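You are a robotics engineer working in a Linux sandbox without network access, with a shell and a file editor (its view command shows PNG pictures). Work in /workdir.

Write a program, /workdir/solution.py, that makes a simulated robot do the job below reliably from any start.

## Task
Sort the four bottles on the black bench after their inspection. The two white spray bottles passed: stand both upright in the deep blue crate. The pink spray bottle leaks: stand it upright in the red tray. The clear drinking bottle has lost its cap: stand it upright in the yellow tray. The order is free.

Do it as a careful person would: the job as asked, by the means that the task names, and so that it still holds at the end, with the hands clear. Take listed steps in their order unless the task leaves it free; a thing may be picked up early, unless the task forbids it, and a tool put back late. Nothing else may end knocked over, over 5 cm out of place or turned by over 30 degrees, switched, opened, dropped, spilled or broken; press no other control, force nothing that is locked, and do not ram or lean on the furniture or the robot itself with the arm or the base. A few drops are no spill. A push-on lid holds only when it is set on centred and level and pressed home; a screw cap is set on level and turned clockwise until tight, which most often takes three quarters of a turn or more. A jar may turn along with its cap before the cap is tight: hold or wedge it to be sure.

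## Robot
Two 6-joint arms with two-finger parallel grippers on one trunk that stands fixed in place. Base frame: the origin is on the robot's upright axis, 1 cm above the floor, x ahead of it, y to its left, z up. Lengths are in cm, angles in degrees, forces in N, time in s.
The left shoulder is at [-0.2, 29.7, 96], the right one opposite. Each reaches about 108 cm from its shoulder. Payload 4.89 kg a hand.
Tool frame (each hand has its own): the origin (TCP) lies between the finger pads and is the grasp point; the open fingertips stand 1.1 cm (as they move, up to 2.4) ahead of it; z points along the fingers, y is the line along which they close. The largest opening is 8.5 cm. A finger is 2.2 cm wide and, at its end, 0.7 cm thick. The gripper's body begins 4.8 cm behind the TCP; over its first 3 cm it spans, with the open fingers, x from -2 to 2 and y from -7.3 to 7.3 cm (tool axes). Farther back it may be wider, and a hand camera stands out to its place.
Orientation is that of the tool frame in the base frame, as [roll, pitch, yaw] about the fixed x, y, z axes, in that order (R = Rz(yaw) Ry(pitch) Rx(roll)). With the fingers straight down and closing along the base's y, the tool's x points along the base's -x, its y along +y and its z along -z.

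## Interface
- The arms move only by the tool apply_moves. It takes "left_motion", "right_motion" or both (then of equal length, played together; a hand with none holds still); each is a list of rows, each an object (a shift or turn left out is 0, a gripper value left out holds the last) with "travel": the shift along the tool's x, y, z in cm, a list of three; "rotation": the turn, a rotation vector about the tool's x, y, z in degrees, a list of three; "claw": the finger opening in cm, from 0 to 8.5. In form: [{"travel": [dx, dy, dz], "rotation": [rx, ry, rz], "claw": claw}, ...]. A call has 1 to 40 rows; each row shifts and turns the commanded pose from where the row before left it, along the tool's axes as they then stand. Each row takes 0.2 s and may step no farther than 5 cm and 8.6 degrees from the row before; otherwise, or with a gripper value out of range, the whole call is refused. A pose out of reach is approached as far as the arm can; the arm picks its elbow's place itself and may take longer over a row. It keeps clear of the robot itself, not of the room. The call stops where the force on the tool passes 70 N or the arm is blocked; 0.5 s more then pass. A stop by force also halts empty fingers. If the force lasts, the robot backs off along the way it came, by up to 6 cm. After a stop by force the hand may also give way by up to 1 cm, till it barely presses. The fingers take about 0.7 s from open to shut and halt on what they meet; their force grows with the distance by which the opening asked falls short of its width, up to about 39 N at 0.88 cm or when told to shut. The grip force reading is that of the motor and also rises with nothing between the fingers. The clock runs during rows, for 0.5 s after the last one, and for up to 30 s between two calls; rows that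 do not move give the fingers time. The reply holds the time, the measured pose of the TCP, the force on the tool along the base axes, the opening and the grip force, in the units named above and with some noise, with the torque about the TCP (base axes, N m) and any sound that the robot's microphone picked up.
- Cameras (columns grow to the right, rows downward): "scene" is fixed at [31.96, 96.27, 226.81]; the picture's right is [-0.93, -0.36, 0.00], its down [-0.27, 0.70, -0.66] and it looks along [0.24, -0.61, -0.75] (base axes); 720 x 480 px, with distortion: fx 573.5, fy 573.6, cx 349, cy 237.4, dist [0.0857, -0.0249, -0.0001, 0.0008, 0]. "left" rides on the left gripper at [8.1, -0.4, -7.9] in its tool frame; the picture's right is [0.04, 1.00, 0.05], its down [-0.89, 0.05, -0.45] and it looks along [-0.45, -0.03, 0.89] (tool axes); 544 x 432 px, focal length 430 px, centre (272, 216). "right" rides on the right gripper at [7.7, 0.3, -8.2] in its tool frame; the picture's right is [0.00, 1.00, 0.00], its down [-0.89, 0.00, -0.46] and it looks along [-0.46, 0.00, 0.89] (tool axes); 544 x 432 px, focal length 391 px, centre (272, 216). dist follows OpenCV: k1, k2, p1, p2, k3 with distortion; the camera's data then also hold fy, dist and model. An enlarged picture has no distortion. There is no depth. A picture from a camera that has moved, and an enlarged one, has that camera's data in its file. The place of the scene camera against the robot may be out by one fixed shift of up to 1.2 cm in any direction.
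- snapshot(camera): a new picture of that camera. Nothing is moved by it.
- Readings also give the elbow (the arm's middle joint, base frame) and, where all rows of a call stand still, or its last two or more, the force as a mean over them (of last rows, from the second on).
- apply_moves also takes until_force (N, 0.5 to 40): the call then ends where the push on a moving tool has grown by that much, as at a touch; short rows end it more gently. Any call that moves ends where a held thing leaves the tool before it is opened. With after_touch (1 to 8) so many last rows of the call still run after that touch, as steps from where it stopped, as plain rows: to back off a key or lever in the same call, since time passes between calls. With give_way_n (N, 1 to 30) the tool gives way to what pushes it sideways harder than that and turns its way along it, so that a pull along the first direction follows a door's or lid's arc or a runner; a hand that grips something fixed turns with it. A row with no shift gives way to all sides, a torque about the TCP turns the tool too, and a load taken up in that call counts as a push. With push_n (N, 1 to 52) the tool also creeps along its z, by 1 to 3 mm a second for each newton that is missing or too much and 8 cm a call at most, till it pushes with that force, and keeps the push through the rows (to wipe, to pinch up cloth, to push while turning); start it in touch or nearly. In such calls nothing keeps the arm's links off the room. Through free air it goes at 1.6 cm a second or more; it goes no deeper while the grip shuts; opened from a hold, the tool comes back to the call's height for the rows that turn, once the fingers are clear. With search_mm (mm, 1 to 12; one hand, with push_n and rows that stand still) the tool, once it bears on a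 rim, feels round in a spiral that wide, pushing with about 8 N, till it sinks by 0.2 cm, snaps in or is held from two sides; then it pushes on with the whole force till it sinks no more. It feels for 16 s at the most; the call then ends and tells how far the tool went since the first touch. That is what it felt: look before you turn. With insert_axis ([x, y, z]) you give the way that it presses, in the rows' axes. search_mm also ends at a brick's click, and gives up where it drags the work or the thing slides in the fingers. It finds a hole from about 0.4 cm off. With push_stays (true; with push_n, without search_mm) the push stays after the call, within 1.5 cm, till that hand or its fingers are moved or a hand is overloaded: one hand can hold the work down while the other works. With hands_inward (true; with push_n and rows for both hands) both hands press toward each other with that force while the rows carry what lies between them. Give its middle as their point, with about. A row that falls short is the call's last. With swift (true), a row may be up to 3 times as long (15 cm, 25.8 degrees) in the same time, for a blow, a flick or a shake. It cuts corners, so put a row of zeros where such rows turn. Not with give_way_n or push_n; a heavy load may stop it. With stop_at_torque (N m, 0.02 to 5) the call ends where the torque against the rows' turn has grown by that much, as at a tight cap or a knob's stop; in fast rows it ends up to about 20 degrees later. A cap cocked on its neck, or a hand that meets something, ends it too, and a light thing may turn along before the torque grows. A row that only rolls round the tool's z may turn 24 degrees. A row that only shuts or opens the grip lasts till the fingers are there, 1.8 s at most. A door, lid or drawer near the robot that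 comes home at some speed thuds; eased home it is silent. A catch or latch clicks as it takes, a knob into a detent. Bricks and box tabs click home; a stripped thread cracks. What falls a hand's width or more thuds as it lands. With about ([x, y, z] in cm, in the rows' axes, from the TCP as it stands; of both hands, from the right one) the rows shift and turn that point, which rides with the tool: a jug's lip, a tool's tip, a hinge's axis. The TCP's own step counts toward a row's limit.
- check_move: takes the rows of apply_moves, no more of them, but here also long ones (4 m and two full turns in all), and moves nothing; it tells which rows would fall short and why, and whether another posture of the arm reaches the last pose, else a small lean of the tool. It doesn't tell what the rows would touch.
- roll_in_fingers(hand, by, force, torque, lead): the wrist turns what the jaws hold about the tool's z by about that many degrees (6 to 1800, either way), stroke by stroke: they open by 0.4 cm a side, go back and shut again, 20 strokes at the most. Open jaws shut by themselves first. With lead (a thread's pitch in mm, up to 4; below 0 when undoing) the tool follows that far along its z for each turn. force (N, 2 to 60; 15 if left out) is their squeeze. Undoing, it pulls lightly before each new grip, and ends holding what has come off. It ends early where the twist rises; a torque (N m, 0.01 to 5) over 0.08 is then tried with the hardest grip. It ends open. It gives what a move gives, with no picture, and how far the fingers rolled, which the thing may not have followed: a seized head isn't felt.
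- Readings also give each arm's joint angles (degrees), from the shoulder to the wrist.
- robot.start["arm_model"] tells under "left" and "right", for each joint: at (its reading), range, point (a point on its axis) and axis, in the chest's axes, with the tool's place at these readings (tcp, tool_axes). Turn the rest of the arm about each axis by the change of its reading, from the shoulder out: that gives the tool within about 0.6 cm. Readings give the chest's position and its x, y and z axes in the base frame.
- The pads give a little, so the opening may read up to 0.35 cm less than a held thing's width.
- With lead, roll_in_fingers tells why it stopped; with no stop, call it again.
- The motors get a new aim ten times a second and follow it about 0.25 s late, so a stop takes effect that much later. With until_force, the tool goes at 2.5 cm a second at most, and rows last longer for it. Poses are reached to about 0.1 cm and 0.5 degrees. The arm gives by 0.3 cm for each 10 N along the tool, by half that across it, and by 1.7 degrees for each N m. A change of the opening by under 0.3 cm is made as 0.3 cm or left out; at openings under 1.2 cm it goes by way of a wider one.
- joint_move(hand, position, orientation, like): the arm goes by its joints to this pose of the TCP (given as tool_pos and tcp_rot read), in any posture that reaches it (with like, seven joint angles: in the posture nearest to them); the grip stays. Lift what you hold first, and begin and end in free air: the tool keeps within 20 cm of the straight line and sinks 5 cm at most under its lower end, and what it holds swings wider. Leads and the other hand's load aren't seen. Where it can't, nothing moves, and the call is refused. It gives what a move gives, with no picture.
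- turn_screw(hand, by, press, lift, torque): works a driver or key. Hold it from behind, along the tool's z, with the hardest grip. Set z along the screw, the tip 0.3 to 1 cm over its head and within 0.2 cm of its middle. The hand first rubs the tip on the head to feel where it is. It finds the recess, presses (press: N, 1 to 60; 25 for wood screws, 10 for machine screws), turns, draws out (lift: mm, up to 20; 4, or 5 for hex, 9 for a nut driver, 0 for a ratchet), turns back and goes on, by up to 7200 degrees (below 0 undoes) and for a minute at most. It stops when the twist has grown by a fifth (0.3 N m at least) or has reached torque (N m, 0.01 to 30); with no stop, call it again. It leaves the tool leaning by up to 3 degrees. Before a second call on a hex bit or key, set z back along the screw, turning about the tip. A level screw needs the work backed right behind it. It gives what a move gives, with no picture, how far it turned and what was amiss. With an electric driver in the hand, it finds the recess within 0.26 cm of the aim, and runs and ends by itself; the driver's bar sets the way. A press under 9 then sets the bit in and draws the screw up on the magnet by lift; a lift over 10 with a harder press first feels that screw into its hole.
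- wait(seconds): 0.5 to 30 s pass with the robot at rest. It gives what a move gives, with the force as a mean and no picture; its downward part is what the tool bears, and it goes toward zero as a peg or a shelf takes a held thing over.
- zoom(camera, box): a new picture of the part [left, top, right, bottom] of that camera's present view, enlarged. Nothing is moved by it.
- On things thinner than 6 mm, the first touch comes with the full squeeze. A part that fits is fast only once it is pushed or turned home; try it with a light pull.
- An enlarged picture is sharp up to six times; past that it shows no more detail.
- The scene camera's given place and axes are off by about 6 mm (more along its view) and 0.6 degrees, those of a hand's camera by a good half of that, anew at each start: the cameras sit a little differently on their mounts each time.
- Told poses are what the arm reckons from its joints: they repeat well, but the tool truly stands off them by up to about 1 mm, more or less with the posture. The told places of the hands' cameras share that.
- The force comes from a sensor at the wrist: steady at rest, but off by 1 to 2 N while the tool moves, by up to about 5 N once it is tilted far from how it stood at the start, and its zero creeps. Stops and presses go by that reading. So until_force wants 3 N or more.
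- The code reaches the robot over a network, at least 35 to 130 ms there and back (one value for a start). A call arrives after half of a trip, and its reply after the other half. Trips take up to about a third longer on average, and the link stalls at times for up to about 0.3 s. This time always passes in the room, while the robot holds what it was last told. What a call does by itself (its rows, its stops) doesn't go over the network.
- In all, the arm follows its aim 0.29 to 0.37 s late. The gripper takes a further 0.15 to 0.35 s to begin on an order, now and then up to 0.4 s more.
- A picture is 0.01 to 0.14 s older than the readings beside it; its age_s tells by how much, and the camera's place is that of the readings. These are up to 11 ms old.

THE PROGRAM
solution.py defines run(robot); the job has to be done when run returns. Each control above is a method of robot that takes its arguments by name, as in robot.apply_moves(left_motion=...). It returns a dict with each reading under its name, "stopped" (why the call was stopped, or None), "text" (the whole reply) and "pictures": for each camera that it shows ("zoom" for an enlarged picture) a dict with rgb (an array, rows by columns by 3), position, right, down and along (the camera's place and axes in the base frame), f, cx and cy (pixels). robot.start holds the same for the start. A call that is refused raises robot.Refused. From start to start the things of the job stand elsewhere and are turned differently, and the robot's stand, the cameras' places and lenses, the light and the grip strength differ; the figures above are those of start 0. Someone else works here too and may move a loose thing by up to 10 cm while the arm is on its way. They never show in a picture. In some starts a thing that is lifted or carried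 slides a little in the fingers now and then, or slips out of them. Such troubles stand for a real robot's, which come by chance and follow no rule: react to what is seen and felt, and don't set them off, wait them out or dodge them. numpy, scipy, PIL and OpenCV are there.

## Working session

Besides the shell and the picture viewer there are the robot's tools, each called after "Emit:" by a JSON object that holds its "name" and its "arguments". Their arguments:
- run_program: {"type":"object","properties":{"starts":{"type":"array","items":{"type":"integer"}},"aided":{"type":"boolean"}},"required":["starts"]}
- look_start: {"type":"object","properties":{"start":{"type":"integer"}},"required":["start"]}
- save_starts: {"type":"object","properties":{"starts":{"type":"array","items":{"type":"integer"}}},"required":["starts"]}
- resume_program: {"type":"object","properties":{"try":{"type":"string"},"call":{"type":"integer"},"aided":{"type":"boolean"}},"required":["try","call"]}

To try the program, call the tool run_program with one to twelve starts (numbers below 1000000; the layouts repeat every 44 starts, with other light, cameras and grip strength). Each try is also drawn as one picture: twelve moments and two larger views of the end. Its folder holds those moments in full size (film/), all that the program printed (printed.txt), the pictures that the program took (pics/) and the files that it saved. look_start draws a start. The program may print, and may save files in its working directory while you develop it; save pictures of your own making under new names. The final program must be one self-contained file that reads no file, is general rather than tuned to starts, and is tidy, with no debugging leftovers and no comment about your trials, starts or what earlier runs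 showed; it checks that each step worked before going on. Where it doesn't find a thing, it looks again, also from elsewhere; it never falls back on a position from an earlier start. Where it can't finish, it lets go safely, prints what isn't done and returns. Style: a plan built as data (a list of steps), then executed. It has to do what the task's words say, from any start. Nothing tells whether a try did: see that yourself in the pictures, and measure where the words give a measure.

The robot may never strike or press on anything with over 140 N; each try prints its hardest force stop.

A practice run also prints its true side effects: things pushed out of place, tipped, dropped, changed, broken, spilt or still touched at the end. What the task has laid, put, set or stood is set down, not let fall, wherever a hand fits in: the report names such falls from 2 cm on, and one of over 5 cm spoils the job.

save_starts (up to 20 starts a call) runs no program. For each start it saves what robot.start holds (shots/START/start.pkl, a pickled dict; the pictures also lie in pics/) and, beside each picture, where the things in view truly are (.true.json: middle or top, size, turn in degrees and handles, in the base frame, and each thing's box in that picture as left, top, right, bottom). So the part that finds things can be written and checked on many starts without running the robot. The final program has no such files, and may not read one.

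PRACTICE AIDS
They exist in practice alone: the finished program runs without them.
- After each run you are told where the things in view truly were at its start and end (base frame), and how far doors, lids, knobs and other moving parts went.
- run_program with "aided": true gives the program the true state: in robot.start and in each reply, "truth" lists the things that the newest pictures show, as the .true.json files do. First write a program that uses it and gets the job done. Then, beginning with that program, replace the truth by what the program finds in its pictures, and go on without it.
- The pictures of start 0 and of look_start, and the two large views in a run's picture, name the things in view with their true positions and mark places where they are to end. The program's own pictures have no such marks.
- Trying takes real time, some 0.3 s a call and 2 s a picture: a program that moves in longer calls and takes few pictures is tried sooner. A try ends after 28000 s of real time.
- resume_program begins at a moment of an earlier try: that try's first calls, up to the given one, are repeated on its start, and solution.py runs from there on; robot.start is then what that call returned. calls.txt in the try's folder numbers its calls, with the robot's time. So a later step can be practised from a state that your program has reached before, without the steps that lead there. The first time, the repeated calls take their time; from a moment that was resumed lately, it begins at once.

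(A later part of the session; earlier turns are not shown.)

```bash
cd /workdir; cat dev/p3_plan.py
```

```text
# ---------------------------------------------------------------- planning

AZIMUTHS = np.arange(-180.0, 180.0, 15.0)
PAD_AHEAD = 0.7       # the middle of the shut pads lies this far ahead of the TCP
STAND_OFF = 10.0      # the hand comes in, and leaves, straight over this distance
LIFT = 4.5            # a bottle is carried this high over bench and rims, and higher by its sag
LEAST_ROOM = 0.3
STOP_RISK = 0.4       # a move to the bare bench risks less than one over a rim
MAX_FAILURES = 5      # a hand and grip that has failed so often is not tried again
BEAM_WIDTH = 4

# Places in the crate, as parts of its usable half length and half width, and its ends and corners among them.
CRATE_PLACES = np.array(list(product((-1, -0.6, 0, 0.6, 1), (-1, 0, 1))))
CRATE_ZONES = [(np.sign(CRATE_PLACES) == zone).all(1) for zone in product((-1, 1), (-1, 0, 1))]


@dataclass(frozen=True)
class Grip:
    """A way to hold a bottle."""
    height: float
    turn: float           # from the nozzle's line to the hand's azimuth
    width: float
    opening: float
    sag: float            # how much lower the bottle may hang once it has slid in the fingers
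    tilt: float = 0.0
    risk: float = 0.0

    def tilted(self, tilts, risks=0.0):
        return [replace(self, tilt=float(tilt), risk=float(risk)) for tilt, risk in np.broadcast(tilts, risks)]

    def pose(self, feet, azimuths, leans=0.0):
        """The tool's poses on bottles at these feet that lean by so much toward the azimuths."""
        poses = np.zeros(np.broadcast_shapes(np.shape(feet)[:-1], np.shape(azimuths)) + (5,))
        poses[..., :3], poses[..., 3], poses[..., 4] = feet, azimuths, leans - 90.0
        poses = backed(poses, -self.height)
        poses[..., 4] = leans + self.tilt
        return backed(poses, PAD_AHEAD)

    def on(self, bottle, azimuth):
        return self.pose(bottle.foot, azimuth, bottle.lean_toward(azimuth))

    def azimuths(self, bottle):
        if bottle.fallen:
            return bearing(bottle.axes[:, 2]) + np.array([0.0, 180.0])
        return AZIMUTHS if bottle.name == CLEAR else bottle.yaw + self.turn + np.array([0.0, 180.0])

    def load(self, name):
        """Spheres in the tool frame that cover the bottle, either way round."""
        one, other = (bottle_spheres(Thing(name, np.zeros(3), upright(self.turn + half))) for half in (0.0, 180.0))
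        sagged = one[one[:, 2] < 3] - (0, 0, self.sag, 0)
        cover = np.unique(np.vstack([one, other, sagged]).round(3), axis=0)
        return in_tool(cover, self.pose(np.zeros(3), 0.0))

    def laden(self, name):
        return np.vstack([hand_spheres(self.width), self.load(name)])


# A spray bottle is safest held by its neck from the side, with collar and head above nearly level fingers.
# Where that is out of reach it is held by the flat sides of its head.
SPRAY_NECK = Grip(height=19.1, turn=90.0, width=3.1, opening=4.7, sag=3.0)
SPRAY_HEAD = Grip(height=25.0, turn=0.0, width=2.7, opening=7.0, sag=1.5)
CLEAR_NECK = Grip(height=19.8, turn=0.0, width=2.9, opening=7.0, sag=0.0)
CLEAR_BODY = Grip(height=9.0, turn=0.0, width=6.1, opening=8.5, sag=0.0)
SPRAY_GRIPS = (SPRAY_NECK.tilted((16, 23, 30, 37), (0.0, 0.3, 1.2, 4.0))
               + replace(SPRAY_NECK, height=19.5).tilted([45], 11.0) + SPRAY_HEAD.tilted((28, 42, 58, 78), 12.0))
CLEAR_GRIPS = CLEAR_NECK.tilted((20, 28, 36, 45, 55, 67, 82), (12.6, 12.3, 12.1, 12.0, 12.0, 12.2, 12.4))


def grips_for(name):
    return CLEAR_GRIPS if name == CLEAR else SPRAY_GRIPS


def grips_for_fallen(bottle):
    """The grips that close along a level line on a fallen bottle, with the hand either way round."""
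    if bottle.name == CLEAR:
        grips = CLEAR_NECK.tilted((-10, 12, 22, 35, 50, 65), 0.5) + CLEAR_BODY.tilted((-30, -15, 0, 15, 22, 30))
        grips += replace(CLEAR_BODY, height=4.5).tilted((-45, -30), 0.5)
    elif abs(bottle.axes[2, 1]) > abs(bottle.axes[2, 0]):
        grips = SPRAY_NECK.tilted((-25, -10, 10, 20, 30, 42))
    else:
        grips = SPRAY_HEAD.tilted((-10, 10, 22, 35, 50, 65))
    return grips + [replace(grip, tilt=180.0 - grip.tilt) for grip in grips]


@dataclass
class Move:
    """One bottle brought by one hand to a spot in a container or on the bare bench."""
    bottle: str
    hand: str
    grip: Grip
    azimuth: float
    spot: np.ndarray
    end_azimuth: float
    cost: float
    end_lean: float = 0.0

    def end_pose(self):
        return self.grip.pose(self.spot, self.end_azimuth, self.end_lean)

    def outcome(self, bottle):
        turn = tool_frame(self.end_pose()) @ tool_frame(self.grip.on(bottle, self.azimuth)).T
        return replace(bottle, foot=self.spot, axes=turn @ bottle.axes)

    def swing(self, bottle, count=13):
        """The tool's poses that bring a fallen bottle round, with the edge of its foot just off the ground."""
        leans = np.linspace(bottle.lean_toward(self.azimuth), self.end_lean, count)
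        raised = half_thickness(bottle) * np.abs(np.sin(np.radians(leans)))[:, None] * UP
        feet = np.linspace(bottle.foot - raised[0], self.spot - raised[-1], count) + raised + 0.8 * UP
        return self.grip.pose(feet, self.azimuth + np.linspace(0, wrap(self.end_azimuth - self.azimuth), count), leans)


def half_thickness(bottle):
    """How high the axis of a fallen bottle lies over the ground when it lies flat."""
    return bottle.size[np.argmax(np.abs(bottle.axes[2, :2]))] / 2


@dataclass
class Planner:
    """Chooses hands, grips, spots and their order for one state of the bench."""
    arms: dict
    rests: dict
    bench: Bench
    things: dict
    berths: list          # boxes round the places where things have strayed
    failures: list        # moves that did not work out

    def space(self, hand, tool_spheres, without=None, other_pose=None, bench_top=True):
        other = other_hand(hand)
        blocks = FIXED_BLOCKS + self.bench.blocks()[0 if bench_top else 1:] + self.berths
        other_arm = self.arms[other].spheres(self.rests[other] if other_pose is None else other_pose, hand_spheres(8.5))
        return Space(self.arms[hand], blocks + blocks_without(self.things, without), other_arm, tool_spheres)

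    def carrying_space(self, hand, name, grip, other_pose=None):
        """The space for a hand that holds a bottle, which is carried low."""
        return replace(self.space(hand, grip.laden(name), name, other_pose), wanted=3.3 + grip.sag / 4, climb=0.3)

    def rise_at(self, foot, grip):
        """How far a bottle is raised to get clear of this place."""
        container = container_at(self.things, foot)
        return LIFT + grip.sag + (self.things[container].size[2] - CONTAINER_FLOOR if container else 0.0)

    def spots_in(self, container):
        """Places for a bottle in a container."""
        thing = self.things[container]
        places = CRATE_PLACES * (thing.size[:2] / 2 - (9.0, 8.5)) if container == CRATE else [(0, 0), (-2, 0), (2, 0)]
        return np.array([thing.foot + thing.axes @ (x, y, CONTAINER_FLOOR) for x, y in places])

    def bare_spots(self):
        """The places on the bare bench that lie most handy for both arms."""
        spots = [spot for spot in self.bench.bare if not container_at(self.things, spot, -6.0)
                 and all(norm(spot - move.spot) > 1.0 for move in self.failures)]
        spots.sort(key=lambda spot: sum((norm(spot - arm.base) - 65.0) ** 2 for arm in self.arms.values()))
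        return np.array(spots[:45]).reshape(-1, 3)

    def strain_at(self, hand, name, grip, feet, azimuths):
        """How awkward it is to take or leave the bottle, by foot and azimuth; infinite if impossible."""
        if not len(feet):
            return np.zeros((0, len(azimuths)))
        arm, rise = self.arms[hand], self.rise_at(feet[0], grip)
        empty = self.space(hand, hand_spheres(grip.opening), name)
        laden = self.space(hand, grip.laden(name), name, bench_top=False)
        poses = arm.facing(grip.pose(feet[:, None], azimuths))
        sideways = np.abs(poses[..., 3] - bearing(poses[..., :3] - arm.base))
        room = np.where(sideways < 130, 9.0, -1.0)
        for space, up, back in ((laden, 0, 0), (laden, rise, 0), (laden, rise / 2, 0),
                                (empty, 0, STAND_OFF), (empty, 0, STAND_OFF / 2), (empty, 0, 0)):
            good = room > LEAST_ROOM
            room[good] = np.minimum(room[good], space.clearance(backed(shifted(poses[good], UP * up), back)))
        return tightness(room) + 0.4 * (sideways / 90.0) ** 2

    def strains(self, name, feet, wanted):
        """The strain at these feet by hand, grip, foot and azimuth, for the wanted pairs of hand and grip."""
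        result = np.full(wanted.shape + (len(feet), len(AZIMUTHS)), np.inf)
        for side, style in np.argwhere(wanted):
            result[side, style] = self.strain_at(HANDS[side], name, grips_for(name)[style], feet, AZIMUTHS)
        return result

    def risks(self, name):
        """What speaks against each hand and grip for this bottle."""
        return np.array([[self.risk(name, hand, grip) for grip in grips_for(name)] for hand in HANDS])

    def risk(self, name, hand, grip):
        failed = sum((move.bottle, move.hand, move.grip) == (name, hand, grip) for move in self.failures)
        return 2.5 + grip.risk + 0.5 * failed ** 3 if failed < MAX_FAILURES else np.inf

    def home_costs(self, name):
        """The cost of leaving the bottle in its container, by hand, grip, spot and azimuth."""
        risks = self.risks(name)
        return self.strains(name, self.spots_in(GOALS[name]), np.isfinite(risks)) + risks[..., None, None]

    def pickups(self, name):
        """For each hand and grip, the least strain of taking the bottle where it stands, and its azimuth."""
        bottle = self.things[name]
        best = [[min(zip(self.strain_at(hand, name, grip, bottle.foot[None], grip.azimuths(bottle))[0],
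                         grip.azimuths(bottle))) for grip in grips_for(name)] for hand in HANDS]
        return np.moveaxis(np.array(best), 2, 0)

    def hover(self, hand, grip, foot, azimuth):
        return self.arms[hand].facing(shifted(grip.pose(foot, azimuth), UP * self.rise_at(foot, grip)))

    def has_way(self, move):
        start = self.hover(move.hand, move.grip, self.things[move.bottle].foot, move.azimuth)
        goal = self.hover(move.hand, move.grip, move.spot, move.end_azimuth)
        return self.carrying_space(move.hand, move.bottle, move.grip).path(start, goal) is not None

    def put_away(self, move, pose):
        """Where on the bare bench to leave a bottle that is held at this pose, or None."""
        spots = self.bare_spots()
        costs = self.strain_at(move.hand, move.bottle, move.grip, spots, AZIMUTHS)
        costs += 0.03 * norm(spots - pose[:3])[:, None]
        if not np.isfinite(costs).any():
            return None
        spot, turn = np.unravel_index(np.argmin(costs), costs.shape)
        return replace(move, spot=spots[spot], end_azimuth=AZIMUTHS[turn])

    def after(self, moves):
        things = dict(self.things)
        for move in moves:
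            things[move.bottle] = move.outcome(things[move.bottle])
        return replace(self, things=things)

    def routes(self, name, zones):
        """For each zone, the moves that bring a bottle there: one, or two with a change of hand or grip between."""
        pickups, risks = self.pickups(name), self.risks(name)
        giving = pickups[0] + STOP_RISK * risks
        if not np.isfinite(giving).any():
            return []
        spots, bare, everywhere = self.spots_in(GOALS[name]), self.bare_spots(), self.home_costs(name)
        homes = [np.where(zone[:, None], everywhere, np.inf) for zone in zones] or [everywhere]
        wanted = np.any([best_few(giving)] + [best_few(home.min((2, 3))) for home in homes], 0)
        routes, stops = [], None
        for home in homes:
            options = [[best_move(name, pickups, spots, home)]]
            if giving.min() + home.min() + 0.5 < (pickups[0] + home.min((2, 3))).min():
                stops = self.strains(name, bare, wanted) if stops is None else stops
                first = best_move(name, pickups, bare, stops + STOP_RISK * risks[..., None, None],
                                  self.onward(name, stops + home.min((2, 3), keepdims=True)))
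                if first:
                    options.append([first, best_move(name, self.after([first]).pickups(name), spots, home)])
            routes += sorted(filter(all, options), key=total_cost)[:1]
        return routes

    @staticmethod
    def onward(name, costs):
        """From the costs of taking a bottle on from a stop: the least that follows each way of leaving it there."""
        if name == CLEAR:
            return costs.min((0, 1, 3), keepdims=True)
        turns = [int(grip.turn / 15.0) for grip in SPRAY_GRIPS]
        by_yaw = np.min([np.roll(cost, -turn - half, -1) for cost, turn in zip(costs.min(0), turns)
                         for half in (0, len(AZIMUTHS) // 2)], 0)
        return np.array([np.roll(by_yaw, turn, -1) for turn in turns])

    def swings(self, name, standing):
        """The moves, cheapest first, that stand a fallen bottle up, or else lay it more handily."""
        bottle, moves = self.things[name], []
        shifts = [np.zeros(3)] + [far * heading(way) for far in (7.0, 14.0, 22.0) for way in np.arange(0.0, 360.0, 45.0)]
        spots = [spot for spot in np.array([*bottle.foot[:2], self.bench.height]) + shifts if self.bench.holds(spot, 5.0)]
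        spots = [spot + UP * (CONTAINER_FLOOR * bool(container_at(self.things, spot))
                              + half_thickness(bottle) * (not standing)) for spot in spots]
        for hand, grip in product(HANDS, grips_for_fallen(bottle) if spots else []):
            for azimuth in grip.azimuths(bottle):
                taking = self.risk(name, hand, grip) + self.access(hand, name, grip, grip.on(bottle, azimuth))
                wrist = self.arms[hand].spheres(grip.on(bottle, azimuth), hand_spheres(grip.opening)[:WRIST_SPHERES])
                if np.isinf(taking) or sphere_gap(wrist, bottle_spheres(bottle)) < -0.3:
                    continue
                lean = 0.0 if standing else 90.0 * np.sign(bottle.lean_toward(azimuth))
                options = [Move(name, hand, grip, azimuth, spot, azimuth + turn,
                                taking + abs(turn) / 90.0 + norm(spot - bottle.foot) / 14.0, lean)
                           for spot in spots for turn in np.arange(-150.0, 151.0, 30.0)]
                leaving = self.access(hand, name, grip, np.array([move.end_pose() for move in options]))
                moves += [replace(move, cost=move.cost + cost + (0.0 if standing else self.unhandy(move.outcome(bottle))))
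                          for move, cost in zip(options, leaving) if np.isfinite(cost)]
        return filter(self.swing_is_free, sorted(moves, key=lambda move: move.cost)[:1500])

    def access(self, hand, name, grip, poses):
        """How tight it is for the open hand to get to these poses on the bottle and away."""
        space = self.space(hand, hand_spheres(grip.opening), name)
        return tightness(np.min([space.clearance(backed(poses, back)) for back in (0, STAND_OFF / 2, STAND_OFF)], 0))

    def unhandy(self, bottle):
        """How far a lying bottle is from pointing away from an arm, at the middle of its reach."""
        offsets = [bottle.foot - arm.base for arm in self.arms.values()]
        return min(abs(norm(offset) - 50.0) / 5.0 + abs(wrap(bearing(bottle.axes[:, 2]) - bearing(offset))) / 45.0
                   for offset in offsets)

    def swing_is_free(self, move):
        """Whether the hand stays clear all the way, and the bottle gets no nearer to what it touches."""
        bottle = self.things[move.bottle]
        way, hand = move.swing(bottle, 25), hand_spheres(move.grip.width)
        load = np.vstack([hand, in_tool(bottle_spheres(bottle), move.grip.on(bottle, move.azimuth))])
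        room = self.space(move.hand, load, move.bottle, bench_top=False).clearance(way)
        return (room[-1] > 1.0 and np.all(room > np.minimum(np.maximum.accumulate(room) - 0.3, LEAST_ROOM))
                and self.space(move.hand, hand, move.bottle).clearance(way).min() > LEAST_ROOM)

    def righting(self, name):
        """The moves that stand a fallen bottle up: one, or two where it is first laid more handily."""
        for move in self.swings(name, True):
            return [move]
        for first in islice(self.swings(name, False), 12):
            for second in self.after([first]).swings(name, True):
                return [first, second]
        return []

    def sorting(self, names):
        """Moves for as many of these bottles as can be reached. One in the crate makes room if it has to."""
        moves = self.order(names)
        in_crate = [name for name in GOALS if GOALS[name] == CRATE and name not in names
                    and name in self.things and not self.things[name].fallen]
        if in_crate and any(GOALS[name] == CRATE for name in set(names) - bottles_of(moves)):
            moves = max(moves, self.order(names + in_crate), key=lambda option: len(bottles_of(option) & set(names)))
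        for index, move in enumerate(moves):
            if not self.after(moves[:index]).has_way(move):
                return replace(self, failures=self.failures + [move] * MAX_FAILURES).sorting(names)
        return moves

    def order(self, names):
        """A beam search for the order of the bottles, and for a place in the crate that leaves room for the next."""
        def alone(planner, name, left):
            return replace(planner, things={key: thing for key, thing in planner.things.items()
                                            if key == name or key not in left})

        def outlook(moves):
            left = set(names) - bottles_of(moves)
            return total_cost(moves) + sum(
                max(least[name], min(alone(self.after(moves), name, left).home_costs(name).min(), 99.0))
                if any(GOALS[move.bottle] == GOALS[name] for move in moves) else least[name] for name in left)

        least = {name: min(map(total_cost, alone(self, name, names).routes(name, [])), default=99.0) for name in names}
        beam = [[]]
        for _ in names:
            options = {}
            for moves in beam:
                left = [name for name in names if name not in bottles_of(moves)]
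                for name in left:
                    shared = sum(GOALS[other] == GOALS[name] for other in left) > 1
                    for route in self.after(moves).routes(name, CRATE_ZONES * shared):
                        state = frozenset({move.bottle: tuple(move.spot) for move in moves + route}.items())
                        options[state] = min(moves + route, options.get(state, moves + route), key=total_cost)
            if not options:
                break
            beam = sorted(options.values(), key=outlook)[:BEAM_WIDTH]
        return beam[0]


def best_move(name, pickups, spots, costs, ahead=0.0):
    """The cheapest move to one of the spots, counting the costs that lie ahead of it, or None."""
    strains, azimuths = pickups
    costs = costs + strains[..., None, None]
    if not np.isfinite(costs + ahead).any():
        return None
    side, style, spot, turn = best = np.unravel_index(np.argmin(costs + ahead), costs.shape)
    return Move(name, HANDS[side], grips_for(name)[style], azimuths[side, style], spots[spot], AZIMUTHS[turn],
                costs[best])


def best_few(costs):
    """Marks the three cheapest grips of each hand."""
    return np.isfinite(costs) & (costs <= np.sort(costs)[:, 2:3])


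def tightness(room):
    return np.where(room > LEAST_ROOM, 6.0 * np.clip(1.0 - room / 3.5, 0, 1) ** 2 + 0.3 * (1.0 - room / 9.0), np.inf)


def bottles_of(moves):
    return {move.bottle for move in moves}


def total_cost(moves):
    return sum(move.cost for move in moves)
```

```bash
cd /workdir; cat dev/p2_vision.py
```

```text
# ---------------------------------------------------------------- pictures and shape models

UNSEEN, DARK, GREY, WHITE, GREEN, ROSE, RED, ORANGE, YELLOW, TEAL, BLUE, OTHER = COLOURS = range(12)

BLUR_BIAS = 0.5       # blur makes bright and coloured things look larger by so many pixels
EDGE_NOISE = {name: 0.3 if name == CRATE else 0.15 if name == CLEAR else 0.08 for name in SIZES}

# Colour, range of hue, least saturation; later rows win.
HUES = [(OTHER, -90, 270, 0.25), (GREEN, 53.5, 170, 0.25), (ROSE, -50, 2, 0.15), (RED, -20, 13, 0.52),
        (RED, 2, 13, 0.35), (ORANGE, 13, 33, 0.35), (YELLOW, 33, 53.5, 0.45), (YELLOW, 33, 62, 0.78),
        (TEAL, 170, 200, 0.3), (BLUE, 208, 245, 0.3)]


def white_balanced(rgb):
    """The picture as floats, with the cast removed that its dark greys show."""
    image = cv2.GaussianBlur(rgb.astype(np.float32), (0, 0), 0.7) / 255 + 0.008
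    pixels = image[::4, ::4].reshape(-1, 3)
    tints = np.log(pixels[(pixels.min(1) > 0.1) & (pixels.max(1) < 0.6)])
    tints -= tints.mean(1, keepdims=True)
    cast = np.zeros(3, np.float32)
    for radius in (0.25, 0.15, 0.1, 0.1):
        near = tints[norm(tints - cast) < radius]
        if len(near) > 50:
            cast = np.median(near, 0)
    unclipped = np.clip((1.0 - image.min(2, keepdims=True)) / 0.15, 0, 1)
    return image * np.exp(-cast * unclipped)


def colour_labels(image):
    hue, saturation, value = cv2.split(cv2.cvtColor(image, cv2.COLOR_RGB2HSV))
    hue = (hue + 90) % 360 - 90
    labels = (DARK + np.digitize(value, (0.4, 0.54))).astype(np.uint8)
    for colour, low, high, least in HUES:
        labels[(hue >= low) & (hue < high) & (saturation > least) & (saturation * value > 0.06)] = colour
    labels[(labels == ROSE) & (value < 0.35)] = DARK
    labels[(labels == GREEN) & (value > 0.92) & (hue < 65)] = YELLOW
    return labels


class View:
    """One picture: its colours, without the robot's own parts, and where it was taken from."""

    def __init__(self, camera, picture, correction):
        self.camera, self.correction = camera, correction
        self.told_position = np.array(picture["position"], float)
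        self.told_axes = np.column_stack([picture[axis] for axis in ("right", "down", "along")])
        self.focal = np.array([picture["f"], picture.get("fy", picture["f"])])
        self.centre = np.array([picture["cx"], picture["cy"]]) - 0.5
        rgb = np.ascontiguousarray(picture["rgb"], np.uint8)
        if picture.get("dist") is not None:
            lens = np.vstack([np.column_stack([np.diag(self.focal), self.centre]), UP])
            rgb = cv2.undistort(rgb, lens, np.array(picture["dist"], float))
        image = white_balanced(rgb)
        self.paleness = image.min(2)
        self.labels = colour_labels(image)
        blank = (rgb.max(2) == 0).astype(np.uint8)
        self.labels[cv2.morphologyEx(blank, cv2.MORPH_OPEN, np.ones((3, 3))) > 0] = UNSEEN
        self.labels[[0, -1]] = self.labels[:, [0, -1]] = UNSEEN
        self.align()

    def align(self):
        """Applies the camera's correction: a shift and a turn in its own axes."""
        self.position = self.told_position + self.told_axes @ self.correction[:3]
        self.axes = self.told_axes @ Rotation.from_rotvec(self.correction[3:]).as_matrix()

    def project(self, points):
        local = (points - self.position) @ self.axes
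        return local[..., :2] / np.maximum(local[..., 2:], 0.01) * self.focal + self.centre

    def pixel_index(self, points):
        pixels = np.clip(self.project(points) + 0.5, 0, np.array(self.labels.shape[::-1]) - 1).astype(int)
        return pixels[..., 1], pixels[..., 0]

    def colours_at(self, points):
        return self.labels[self.pixel_index(points)]

    def hide(self, points, image=None):
        """Blanks out the convex body with these corners."""
        points = points[(points - self.position) @ self.axes[:, 2] > 1.0]
        if len(points) > 2:
            hull = cv2.convexHull(self.project(points).astype(np.int32))
            cv2.fillConvexPoly(self.labels if image is None else image, hull, UNSEEN)

    def hide_spheres(self, spheres, margin):
        for sphere in spheres:
            self.hide(sphere[:3] + (sphere[3] + margin) * BALL)

    def screened(self, points, blocks):
        """Which of the points have one of the boxes between them and the camera."""
        if not len(blocks):
            return np.zeros(len(points), bool)
        blocks = np.asarray(blocks)
        along = np.column_stack([blocks[:, 3:5], np.zeros(len(blocks))])
        axes = np.stack([along, np.cross(UP, along), np.broadcast_to(UP, along.shape)], 1)
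        eye = np.einsum("bij,bj->bi", axes, self.position - blocks[:, :3])
        rays = np.einsum("bij,pj->pbi", axes, points - self.position) + 1e-9
        half = (blocks[:, 5:8] + 0.9 * blocks[:, 8:]) * np.sign(rays)
        enter, leave = ((-half - eye) / rays).max(2), ((half - eye) / rays).min(2)
        return ((enter < leave) & (enter > 0) & (enter < 1)).any(1)


@dataclass
class Part:
    """A convex piece of a thing: its corners, points well inside it, and the colours it may show."""
    corners: np.ndarray
    marks: np.ndarray
    colours: tuple


def loft(colours, rings, squareness=2.0, spokes=4):
    """A part given by level rings (height, half length, half width)."""
    angles = np.radians(np.arange(0, 360, 15))
    ring = np.column_stack([np.cos(angles), np.sin(angles)])
    ring = np.sign(ring.round(6)) * np.abs(ring) ** (2.0 / squareness)
    rings = np.array(rings, float)
    corners = [(*(point * half), z) for z, *half in rings for point in ring]
    inner = np.clip(rings[:, 0], min(rings[0, 0] + 1, rings[:, 0].mean()), max(rings[-1, 0] - 1, rings[:, 0].mean()))
    marks = [(*(point * np.maximum(half - 1.1, 0)), z) for z, half in zip(inner, rings[:, 1:])
             for point in ring[::len(ring) // spokes]]
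    return Part(np.array(corners), np.array(marks), colours)


def slab(colours, side_view, half_width, marks):
    """A flat part given by its outline as seen from the side."""
    corners = [(x, y, z) for x, z in side_view for y in (-half_width, half_width)]
    return Part(np.array(corners), np.array([(x, 0.0, z) for x, z in marks]), colours)


def spray_parts(body, trim):
    return [loft((body, trim, WHITE), [(0, 4.7, 2.4), (1, 5.28, 2.9), (5, 5.28, 2.9), (9, 5.28, 2.9)], 2.6),
            loft((body,), [(9, 5.28, 2.9), (10, 5.25, 2.87), (11.5, 4.8, 2.65), (13, 4.0, 2.3), (15, 2.9, 2.0),
                           (17.7, 1.45, 1.45)], 2.5, 6),
            loft((body,), [(17.5, 1.4, 1.4), (20.7, 1.4, 1.4)], spokes=1),
            loft((trim,), [(20.6, 1.6, 1.6), (22.5, 1.6, 1.6)], spokes=2),
            slab((WHITE,), [(-3.95, 23.1), (-3.2, 25.6), (-2.4, 26.5), (3.5, 26.95), (4.6, 26.8), (4.6, 24.9),
                            (-3.4, 22.6)], 1.13, [(-3, 24), (-2, 25.3), (0, 25.2), (2, 25.5), (3.6, 25.7)]),
            slab((trim,), [(4.6, 25), (5.85, 25), (5.85, 26.6), (4.6, 26.6)], 0.8, [(5.2, 25.5), (5.3, 26)]),
            slab((trim,), [(3.3, 24.3), (4.1, 24.3), (4.75, 22), (4.6, 19.9), (3.9, 19.9)], 0.6,
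                 [(4.3, 20.8), (4.3, 22)])]


def tray_parts(colour):
    return [loft((colour,), [(0, 10, 7.5), (5.5, 10, 7.5)], 200.0, 24)]


BALL = loft((), [(np.sin(a), np.cos(a), np.cos(a)) for a in np.radians([-80, -45, -15, 15, 45, 80])]).corners[::3]
MODELS = {PINK: spray_parts(ROSE, TEAL), WHITE_ORANGE: spray_parts(WHITE, ORANGE), WHITE_TEAL: spray_parts(WHITE, TEAL),
          CLEAR: [loft((WHITE, GREY), [(z, r, r) for z, r in ((0, 2.75), (1.5, 3.1), (6, 3.15), (8, 3.2),
                                                               (10, 3.2), (12.5, 3.15), (14.5, 2.75), (17.4, 1.7))]),
                  loft((YELLOW,), [(19.5, 1.45, 1.45), (19.8, 1.45, 1.45)], spokes=1)],
          CRATE: [loft((BLUE,), [(0, 18.65, 13.6), (8, 18.7, 13.65), (16.3, 18.75, 13.7)], 30.0, 24),
                  loft((BLUE,), [(16.3, 19.85, 14.9), (17.9, 19.85, 14.9)], 16.0, 24)],
          RED_TRAY: tray_parts(RED), YELLOW_TRAY: tray_parts(YELLOW)}


def colour_votes(colours):
    """How much each colour in a picture speaks for a part of these colours being there."""
    votes = np.full(len(COLOURS), -0.4)
    votes[[UNSEEN, OTHER, DARK, GREEN]] = 0.0, 0.0, -1.5, -1.5
    if WHITE in colours:
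        votes[GREY] = 0.3
    votes[list(colours)] = 1.0
    return votes


def outline(thing, view):
    """Points on the thing's silhouette, the outward normals there, and the parts they belong to."""
    pieces, cones = [], []
    for index, part in enumerate(MODELS[thing.name]):
        corners = thing.to_base(part.corners)
        rays = corners - view.position
        sight = rays.mean(0) / norm(rays.mean(0))
        flat = rays / np.maximum(rays @ sight, 0.1)[:, None] @ np.linalg.svd(sight[None])[2][1:].T
        first = rays[cv2.convexHull(1000 * flat.astype(np.float32), returnPoints=False)[:, 0]]
        edges = np.roll(first, -1, 0) - first
        normals = np.cross(first, edges)
        normals *= (-np.sign(normals @ sight) / np.maximum(norm(normals), 1e-9))[:, None]
        run = np.r_[0, np.cumsum(norm(np.cross(edges, sight)))]
        at = np.interp(np.arange(0.1, run[-1], max(0.6, run[-1] / 90)), run, np.arange(len(run)))
        edge = at.astype(int)
        pieces.append((first[edge] + edges[edge] * (at % 1)[:, None], normals[edge], np.full(len(edge), index)))
        cones.append(normals)
    rays, normals, parts = map(np.concatenate, zip(*pieces))
    outer = np.all([((rays + 0.25 * normals) @ cone.T).max(1) > 0.1 for cone in cones], 0)
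    return rays[outer] + view.position, normals[outer], parts[outer]


def find_edges(thing, view, blocks, reach):
    """For the visible points of the silhouette: normals, how far out the picture's edge lies, and how surely."""
    points, normals, parts = outline(thing, view)
    visible = view.colours_at(points) != UNSEEN
    visible[visible] = ~view.screened(points[visible], blocks)
    points, normals, parts = points[visible], normals[visible], parts[visible]
    if not len(points):
        return points, normals, np.zeros(0), np.zeros(0)
    pixel = norm(points - view.position) / view.focal[0]
    step = np.maximum(0.6 * pixel, reach / 10)
    probes = points[:, None] + (step[:, None] * np.arange(-13, 14))[..., None] * normals[:, None]
    labels = view.colours_at(probes)
    shows = np.array([[colour in part.colours for colour in COLOURS] for part in MODELS[thing.name]])[parts]
    paleness = cv2.remap(view.paleness, view.project(probes).astype(np.float32), None, cv2.INTER_LINEAR)
    inside = np.maximum(np.take_along_axis(shows, labels, 1) & (labels > WHITE), 1.6 * paleness * shows[:, [WHITE]])
    fall = (inside[:, 1:-3] - inside[:, 3:-1]) + 0.5 * (inside[:, :-4] - inside[:, 4:])
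    fall[(labels[:, :-4] == UNSEEN) | (labels[:, 4:] == UNSEEN)] = 0
    offsets = np.arange(-11, 12)
    best = np.argmax(fall * np.exp(-0.5 * (offsets / 7.0) ** 2), 1)
    peak = np.maximum(fall, 0) ** 2 * (np.abs(offsets - offsets[best, None]) <= 2)
    found = step * (peak @ offsets) / (peak.sum(1) + 1e-9) - BLUR_BIAS * pixel
    return points, normals, found, np.clip((np.sqrt(peak.max(1)) - 0.08) / 0.4, 0, 1)


def blocks_without(things, name):
    return [b for other in things.values() if other.name != name for b in thing_blocks(other)]


def has_room(thing, others):
    """False for a bottle that would lie inside another one."""
    return thing.name in CONTAINERS or all(sphere_gap(bottle_spheres(thing), bottle_spheres(other)) > -2.5
                                           for other in others.values() if other.name in GOALS)


def in_sight(thing, view):
    return np.any(view.colours_at(thing.to_base(np.vstack([part.marks for part in MODELS[thing.name]]))) != UNSEEN)


def adjust(things, views, others, reaches, height_spread=0.01, calibrate=False):
    """The things moved so that their silhouettes meet the edges in the views.

    The unknowns are one shared change of height, then place, turn and size of each
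    thing and, when calibrating, the correction of each camera.
    """
    cameras = {view.camera: view.correction for view in views} if calibrate else {}
    spreads = [height_spread]
    for thing in things:
        spreads += [3.0, 3.0, 1.0, 0.15, 0.15, 0.5] if thing.fallen else [3.0, 3.0, 1e-4, 1e-5, 1e-5, 0.5]
        spreads += [0.05 if thing.name == CRATE else 0.002] * 3
    for camera in cameras:
        spreads += [1.0] * 3 + [0.01] * 3 if camera == "scene" else [0.25] * 3 + [0.005] * 3
    stiffness = 1.0 / np.square(spreads)
    state = np.concatenate([np.zeros(1 + 9 * len(things)), *cameras.values()])
    for reach in reaches:
        everything = {**others, **{thing.name: thing for thing in things}}
        equations = [(np.zeros((0, len(state))), [], [], [])]
        for index, thing in enumerate(things):
            blocks = blocks_without(everything, thing.name)
            for view in (view for view in views if in_sight(thing, view)):
                points, normals, found, sureness = find_edges(thing, view, blocks, reach)
                rows = np.zeros((len(points), len(state)))
                rows[:, 0] = normals[:, 2]
                rows[:, 1 + 9 * index:10 + 9 * index] = np.hstack([
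                    normals, np.cross(points - thing.foot, normals), normals @ thing.axes * thing.to_own(points)])
                if calibrate:
                    first = 1 + 9 * len(things) + 6 * list(cameras).index(view.camera)
                    rows[:, first:first + 6] = -np.hstack([normals @ view.axes,
                                                           np.cross(points - view.position, normals) @ view.axes])
                noise = EDGE_NOISE[thing.name] + norm(points - view.position) / view.focal[0]
                equations.append((rows, found, noise, sureness * 30.0 / (30.0 + sureness.sum())))
        rows, found, noise, weights = map(np.concatenate, zip(*equations))
        change = np.zeros(len(state))
        for slack in (reach, reach / 2, reach / 4):
            trust = weights / noise ** 2 / (1 + ((found - rows @ change) / np.maximum(slack, noise)) ** 2) ** 2
            change = np.linalg.solve(rows.T * trust @ rows + np.diag(stiffness),
                                     rows.T @ (trust * found) - stiffness * state)
        state += change
        of_things, of_cameras = np.split(change[1:], [9 * len(things)])
        things = [Thing(thing.name, thing.foot + shift + change[0] * UP,
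                        Rotation.from_rotvec(turn).as_matrix() @ thing.axes, thing.scale * (1 + growth))
                  for thing, (shift, turn, growth) in zip(things, of_things.reshape(-1, 3, 3))]
        for correction, own in zip(cameras.values(), of_cameras.reshape(-1, 6)):
            correction += own
        for view in views:
            view.align()
    return things


def likeness(thing, views, others, if_unseen=0.0):
    """How well the views bear the thing out, up to 1: the worst of its colours, its trim and its outline."""
    blocks = blocks_without(others, thing.name)
    body, trim, edges = [2 * if_unseen - 1] * 6, [1.0] * 2, [if_unseen] * 16
    for view in (view for view in views if in_sight(thing, view)):
        for part in MODELS[thing.name]:
            marks = thing.to_base(part.marks)
            colours = view.colours_at(marks[~view.screened(marks, blocks)])
            if part.colours in ((TEAL,), (ORANGE,)):
                trim.extend(1.5 * (colours[~np.isin(colours, (UNSEEN, WHITE, GREY, ROSE))] == part.colours[0]))
            else:
                body.extend(colour_votes(part.colours)[colours[colours != UNSEEN]])
        points, _, found, sureness = find_edges(thing, view, blocks, 1.0)
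        tolerance = 0.2 + EDGE_NOISE[thing.name] + norm(points - view.position) / view.focal[0]
        edges.extend(np.sqrt(sureness) * (np.abs(found) < tolerance))
    return min(0.5 + 0.5 * np.mean(body), np.mean(trim), np.mean(edges))


class Ballot:
    """What colours the views show at each point of a 1 cm grid over a piece of the bench."""

    def __init__(self, views, middle, half):
        self.views = views
        xs, ys = (np.arange(-size, size + 1.0) for size in half)
        self.ground = (middle + np.stack(np.meshgrid(xs, ys, [0.0], indexing="ij"), -1))[:, :, 0]
        self.layers = {}

    def colours(self, level):
        if level not in self.layers:
            self.layers[level] = np.array([view.colours_at(self.ground + level * UP) for view in self.views])
        return self.layers[level]

    def evidence(self, colours, level):
        if (colours, level) not in self.layers:
            shown = self.colours(level)
            mean = colour_votes(colours)[shown].sum(0) / ((shown != UNSEEN).sum(0) + 1.0)
            self.layers[colours, level] = np.pad(mean.astype(np.float32), 30)
        return self.layers[colours, level]

    def candidates(self, postures, allowed, count):
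        """The allowed places, and the postures there, that the colours speak for most."""
        rows, columns = self.ground.shape[:2]
        scores = np.zeros((len(postures), rows, columns), np.float32)
        for score, posture in zip(scores, postures):
            for part in MODELS[posture.name]:
                for x, y, z in np.rint(posture.to_base(part.marks)).astype(int):
                    score += (self.evidence(part.colours, z)[30 + x:30 + x + rows, 30 + y:30 + y + columns]
                              / np.float32(np.sqrt(len(part.marks))))
        scores[:, ~allowed] = -np.inf
        for _ in range(count):
            index, row, column = np.unravel_index(np.argmax(scores), scores.shape)
            yield replace(postures[index], foot=postures[index].foot + self.ground[row, column])
            alike = np.array([np.sum(posture.axes * postures[index].axes) > 2.0 for posture in postures])
            scores[alike[:, None, None] & (norm(self.ground - self.ground[row, column]) < 5)] = -np.inf


def standing_postures(name):
    yaws = [0.0] if name == CLEAR else np.arange(0.0, 180.0, 7.5) if name in CONTAINERS else np.arange(0.0, 360.0, 15.0)
    return [Thing(name, np.zeros(3), upright(yaw)) for yaw in yaws]


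def fallen_postures(name):
    """A bottle that lies on the bench, rests on a rim or leans on a wall, in all directions."""
    postures = []
    for roll in (0.0,) if name == CLEAR else (0.0, 90.0, 180.0, 270.0):
        for lean in (90.0, 70.0, 25.0):
            for toward in np.arange(0.0, 360.0, 12.0):
                axes = Rotation.from_euler("zyz", (roll, lean, toward), degrees=True).as_matrix()
                postures.append(Thing(name, UP * norm(axes[2, :2] * SIZES[name][:2]) / 2, axes))
    return postures


BENCH_DEPTH = 62.5
CLUTTER_HEIGHT = 18.0


def bench_edges(ballot):
    """The direction from the bench's front to its back, and the place of its front edge along it."""
    shown = ballot.colours(0)
    evidence = np.sign(np.isin(shown, (DARK, RED, YELLOW, BLUE)).sum(0) - 3.0 * (shown == GREEN).sum(0))
    broad = cv2.morphologyEx((evidence > 0).astype(np.uint8), cv2.MORPH_OPEN, np.ones((9, 9)))
    near = cv2.dilate(broad, np.ones((13, 13))) > 0
    bins = np.arange(10.0, 150.0, 0.5)
    options = []
    for facing in np.arange(-70.0, 71.0):
        sums = np.histogram(ballot.ground[near] @ heading(facing), bins, weights=evidence[near])[0]
        sums = np.convolve(sums, np.ones(int(2 * BENCH_DEPTH)), "valid")
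        options.append((sums.max(), facing, bins[np.argmax(sums)]))
    return max(options)[1:]


def foreign_map(view, things):
    """For each pixel: 1 on what is neither bench nor room nor one of the things, -1 on bench and room."""
    brightness = np.log(cv2.GaussianBlur(view.paleness, (0, 0), 1.0) + 0.08)
    rough = (cv2.morphologyEx(brightness, cv2.MORPH_GRADIENT, np.ones((5, 5))) > 0.27).astype(np.uint8)
    rough = cv2.morphologyEx(rough, cv2.MORPH_CLOSE, cv2.getStructuringElement(cv2.MORPH_ELLIPSE, (35, 35)))
    result = np.where((rough > 0) & (view.labels != GREEN), 1.0, -1.0) * (view.labels != UNSEEN)
    for thing in things:
        for part in MODELS[thing.name]:
            view.hide((thing.to_base(part.corners)[:, None] + 0.6 * BALL[::5]).reshape(-1, 3), result)
    return result


@dataclass
class Bench:
    """The bench top: its height, the direction from its front to its back, and its front edge."""
    height: float
    facing: float
    front: float
    bare: np.ndarray      # places with bare top all round
    clutter: list

    def holds(self, points, margin=0.0):
        return np.abs(points @ heading(self.facing) - self.front - BENCH_DEPTH / 2) < BENCH_DEPTH / 2 - margin

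    def blocks(self):
        inward = heading(self.facing)
        top = block(inward * (self.front + 50) + UP * (self.height - 25), self.facing, (50, 300, 25))
        curtain = block(inward * (self.front + BENCH_DEPTH + 26) + UP * 150, self.facing, (20, 300, 150))
        return [top, curtain] + self.clutter


def disc(radius):
    return cv2.getStructuringElement(cv2.MORPH_ELLIPSE, (2 * radius + 1, 2 * radius + 1))


ROUGH_FIT = (3.0, 2.0, 1.2, 0.8, 0.5, 0.4)
FINE_FIT = (1.5, 1.2, 0.8, 0.8, 0.5, 0.3)
REFUTED, CONVINCING, BEYOND_DOUBT = 0.3, 0.5, 0.75      # grades of likeness


class Scene:
    """What is known about the bench and the things on it, kept up to date from pictures."""

    def __init__(self, chest):
        self.corrections = {camera: np.zeros(6) for camera in (*HANDS, "scene")}
        unexplored = block(chest + (85, 0, 15), 0, (50, 200, 15))
        self.bench = Bench(chest[2] + 2.0, 0.0, 30.0, np.zeros((0, 3)), [unexplored])
        self.things = {}
        self.strayed = {}     # things that are no longer where they were, as last known
        self.false_alarms = Counter()     # how often each thing was missed and then found in its place

    def is_sorted(self, name):
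        bottle = self.things.get(name)
        return bool(bottle) and not bottle.fallen and container_at(self.things, bottle.foot, 2.5) == GOALS[name]

    def missing(self):
        return [name for name in SIZES if name not in self.things]

    def lose(self, name):
        self.strayed[name] = self.things.pop(name)

    def seated(self, thing):
        """The thing at the height at which it rests, if it stands on the bench or in a container."""
        if thing.fallen:
            return thing
        inside = thing.name in GOALS and container_at(self.things, thing.foot)
        height = self.bench.height + (CONTAINER_FLOOR if inside else 0.0)
        return replace(thing, foot=np.array([*thing.foot[:2], height]), axes=upright(thing.yaw))

    def ballot_at(self, thing, views, half):
        return Ballot(views, np.array([*thing.foot[:2], self.bench.height]), (half, half))

    def best_fit(self, postures, ballot, count, height_spread=0.2):
        """The likeness and the thing, for the place and posture on the ballot's ground that fit best."""
        others = {name: thing for name, thing in self.things.items() if name != postures[0].name}
        allowed = self.bench.holds(ballot.ground)
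        for thing in others.values():
            if not (postures[0].fallen and thing.name in CONTAINERS):
                allowed &= block_distance(ballot.ground + 3 * UP, thing_blocks(thing)) > 1.5
        fits = [adjust([self.seated(guess)], ballot.views, others, ROUGH_FIT, height_spread)[0]
                for guess in ballot.candidates(postures, allowed, count)]
        scores = [likeness(fit, ballot.views, others) * (fit.fallen == postures[0].fallen and has_room(fit, others))
                  for fit in fits]
        return max(scores), fits[np.argmax(scores)]

    def locate(self, name, ballot, height_spread=0.2):
        """Searches the ballot's ground for a thing and notes it if it is there."""
        score, fit = self.best_fit(standing_postures(name), ballot, 2 if name in CONTAINERS else 5, height_spread)
        if name in GOALS and score < BEYOND_DOUBT:
            fallen_score, fallen = self.best_fit(fallen_postures(name), ballot, 8, height_spread)
            if fallen_score > score + 0.03:
                score, fit = fallen_score, fallen
        if score > CONVINCING:
            self.things[name] = fit
            self.strayed.pop(name, None)

    def locate_near(self, name, views):
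        last = self.strayed[name]
        self.locate(name, self.ballot_at(last, views, 28))
        if name in self.things and norm(self.things[name].foot - last.foot) < 1.0:
            self.false_alarms[name] += 1

    def survey(self, views):
        """Finds bench, things and clutter anew from views all over, and corrects the cameras by them."""
        def fresh_ballot():
            return Ballot(views, np.array([65.0, 15.0, self.bench.height]), (60, 115))

        self.things, self.strayed = {}, {}
        self.bench.facing, self.bench.front = bench_edges(fresh_ballot())
        for names, height_spread in ((CONTAINERS + (PINK,), 1.0), (SIZES, 0.3)):
            ballot = fresh_ballot()
            for name in names:
                if name not in self.things:
                    self.locate(name, ballot, height_spread)
            before = [self.seated(thing) for thing in self.things.values()]
            after = adjust(before, views, {}, ROUGH_FIT, 2.0, calibrate=True)
            self.bench.height += after[0].foot[2] - before[0].foot[2] if after else 0.0
            self.things = {thing.name: thing for thing in after}
            self.things = {name: thing for name, thing in self.things.items()
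                           if likeness(thing, views, self.things) > CONVINCING}
        self.map_clutter(fresh_ballot())

    def map_clutter(self, ballot):
        """Finds what else stands on the bench, and the places that are bare."""
        foreign = [foreign_map(view, self.things.values()) for view in ballot.views]
        votes = np.array([[image[view.pixel_index(ballot.ground + level * UP)]
                           for image, view in zip(foreign, ballot.views)] for level in (0, 3, 6, 9)])
        seen_bare = ((votes[0] < 0) & np.isin(ballot.colours(0), (DARK, GREY))).any(0)
        standing = ((votes > 0).sum(1) > 3 * (votes < 0).sum(1))[1:].all(0) & self.bench.holds(ballot.ground)
        for thing in self.things.values():
            distance = block_distance(ballot.ground, [block(thing.foot, thing.yaw, thing.size / 2)])
            standing &= distance > 3.0
            seen_bare |= (distance < 2.0) & (thing.name in GOALS)
        standing = cv2.morphologyEx(standing.astype(np.uint8), cv2.MORPH_OPEN, disc(1))
        bare = cv2.morphologyEx(seen_bare.astype(np.uint8), cv2.MORPH_CLOSE, disc(1)) * (1 - standing)
        bare = cv2.erode(bare * self.bench.holds(ballot.ground), disc(7)) > 0
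        self.bench.bare = ballot.ground[::5, ::5][bare[::5, ::5]]
        self.bench.clutter = []
        while standing.any():
            density = cv2.filter2D(standing.astype(np.float32), -1, disc(3)) * standing
            middle = ballot.ground[np.unravel_index(np.argmax(density), density.shape)]
            self.bench.clutter.append(block(middle, 0, (3.8, 3.8, CLUTTER_HEIGHT), 3.8))
            standing[norm(ballot.ground - middle) < 5] = 0

    def refit(self, name, views):
        """Measures a thing anew near where it is thought to be; false if the views do not show it there."""
        fit = adjust([self.seated(self.things[name])], views, self.things, FINE_FIT, 0.2)[0]
        if likeness(fit, views, self.things, REFUTED) < CONVINCING:
            return False
        self.things[name] = fit
        return True

    def has_moved(self, name, views):
        """Whether the views show the thing's place empty, or show it better at another place nearby."""
        thing = self.things[name]
        score = likeness(thing, views, self.things, 1.0)
        if thing.fallen or not REFUTED < score < BEYOND_DOUBT:
            return score <= REFUTED
        rival_score, rival = self.best_fit([replace(thing, foot=np.zeros(3))], self.ballot_at(thing, views, 13), 2)
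        return rival_score > max(score + 0.08, CONVINCING) and norm(rival.foot - thing.foot) > 1.8
```

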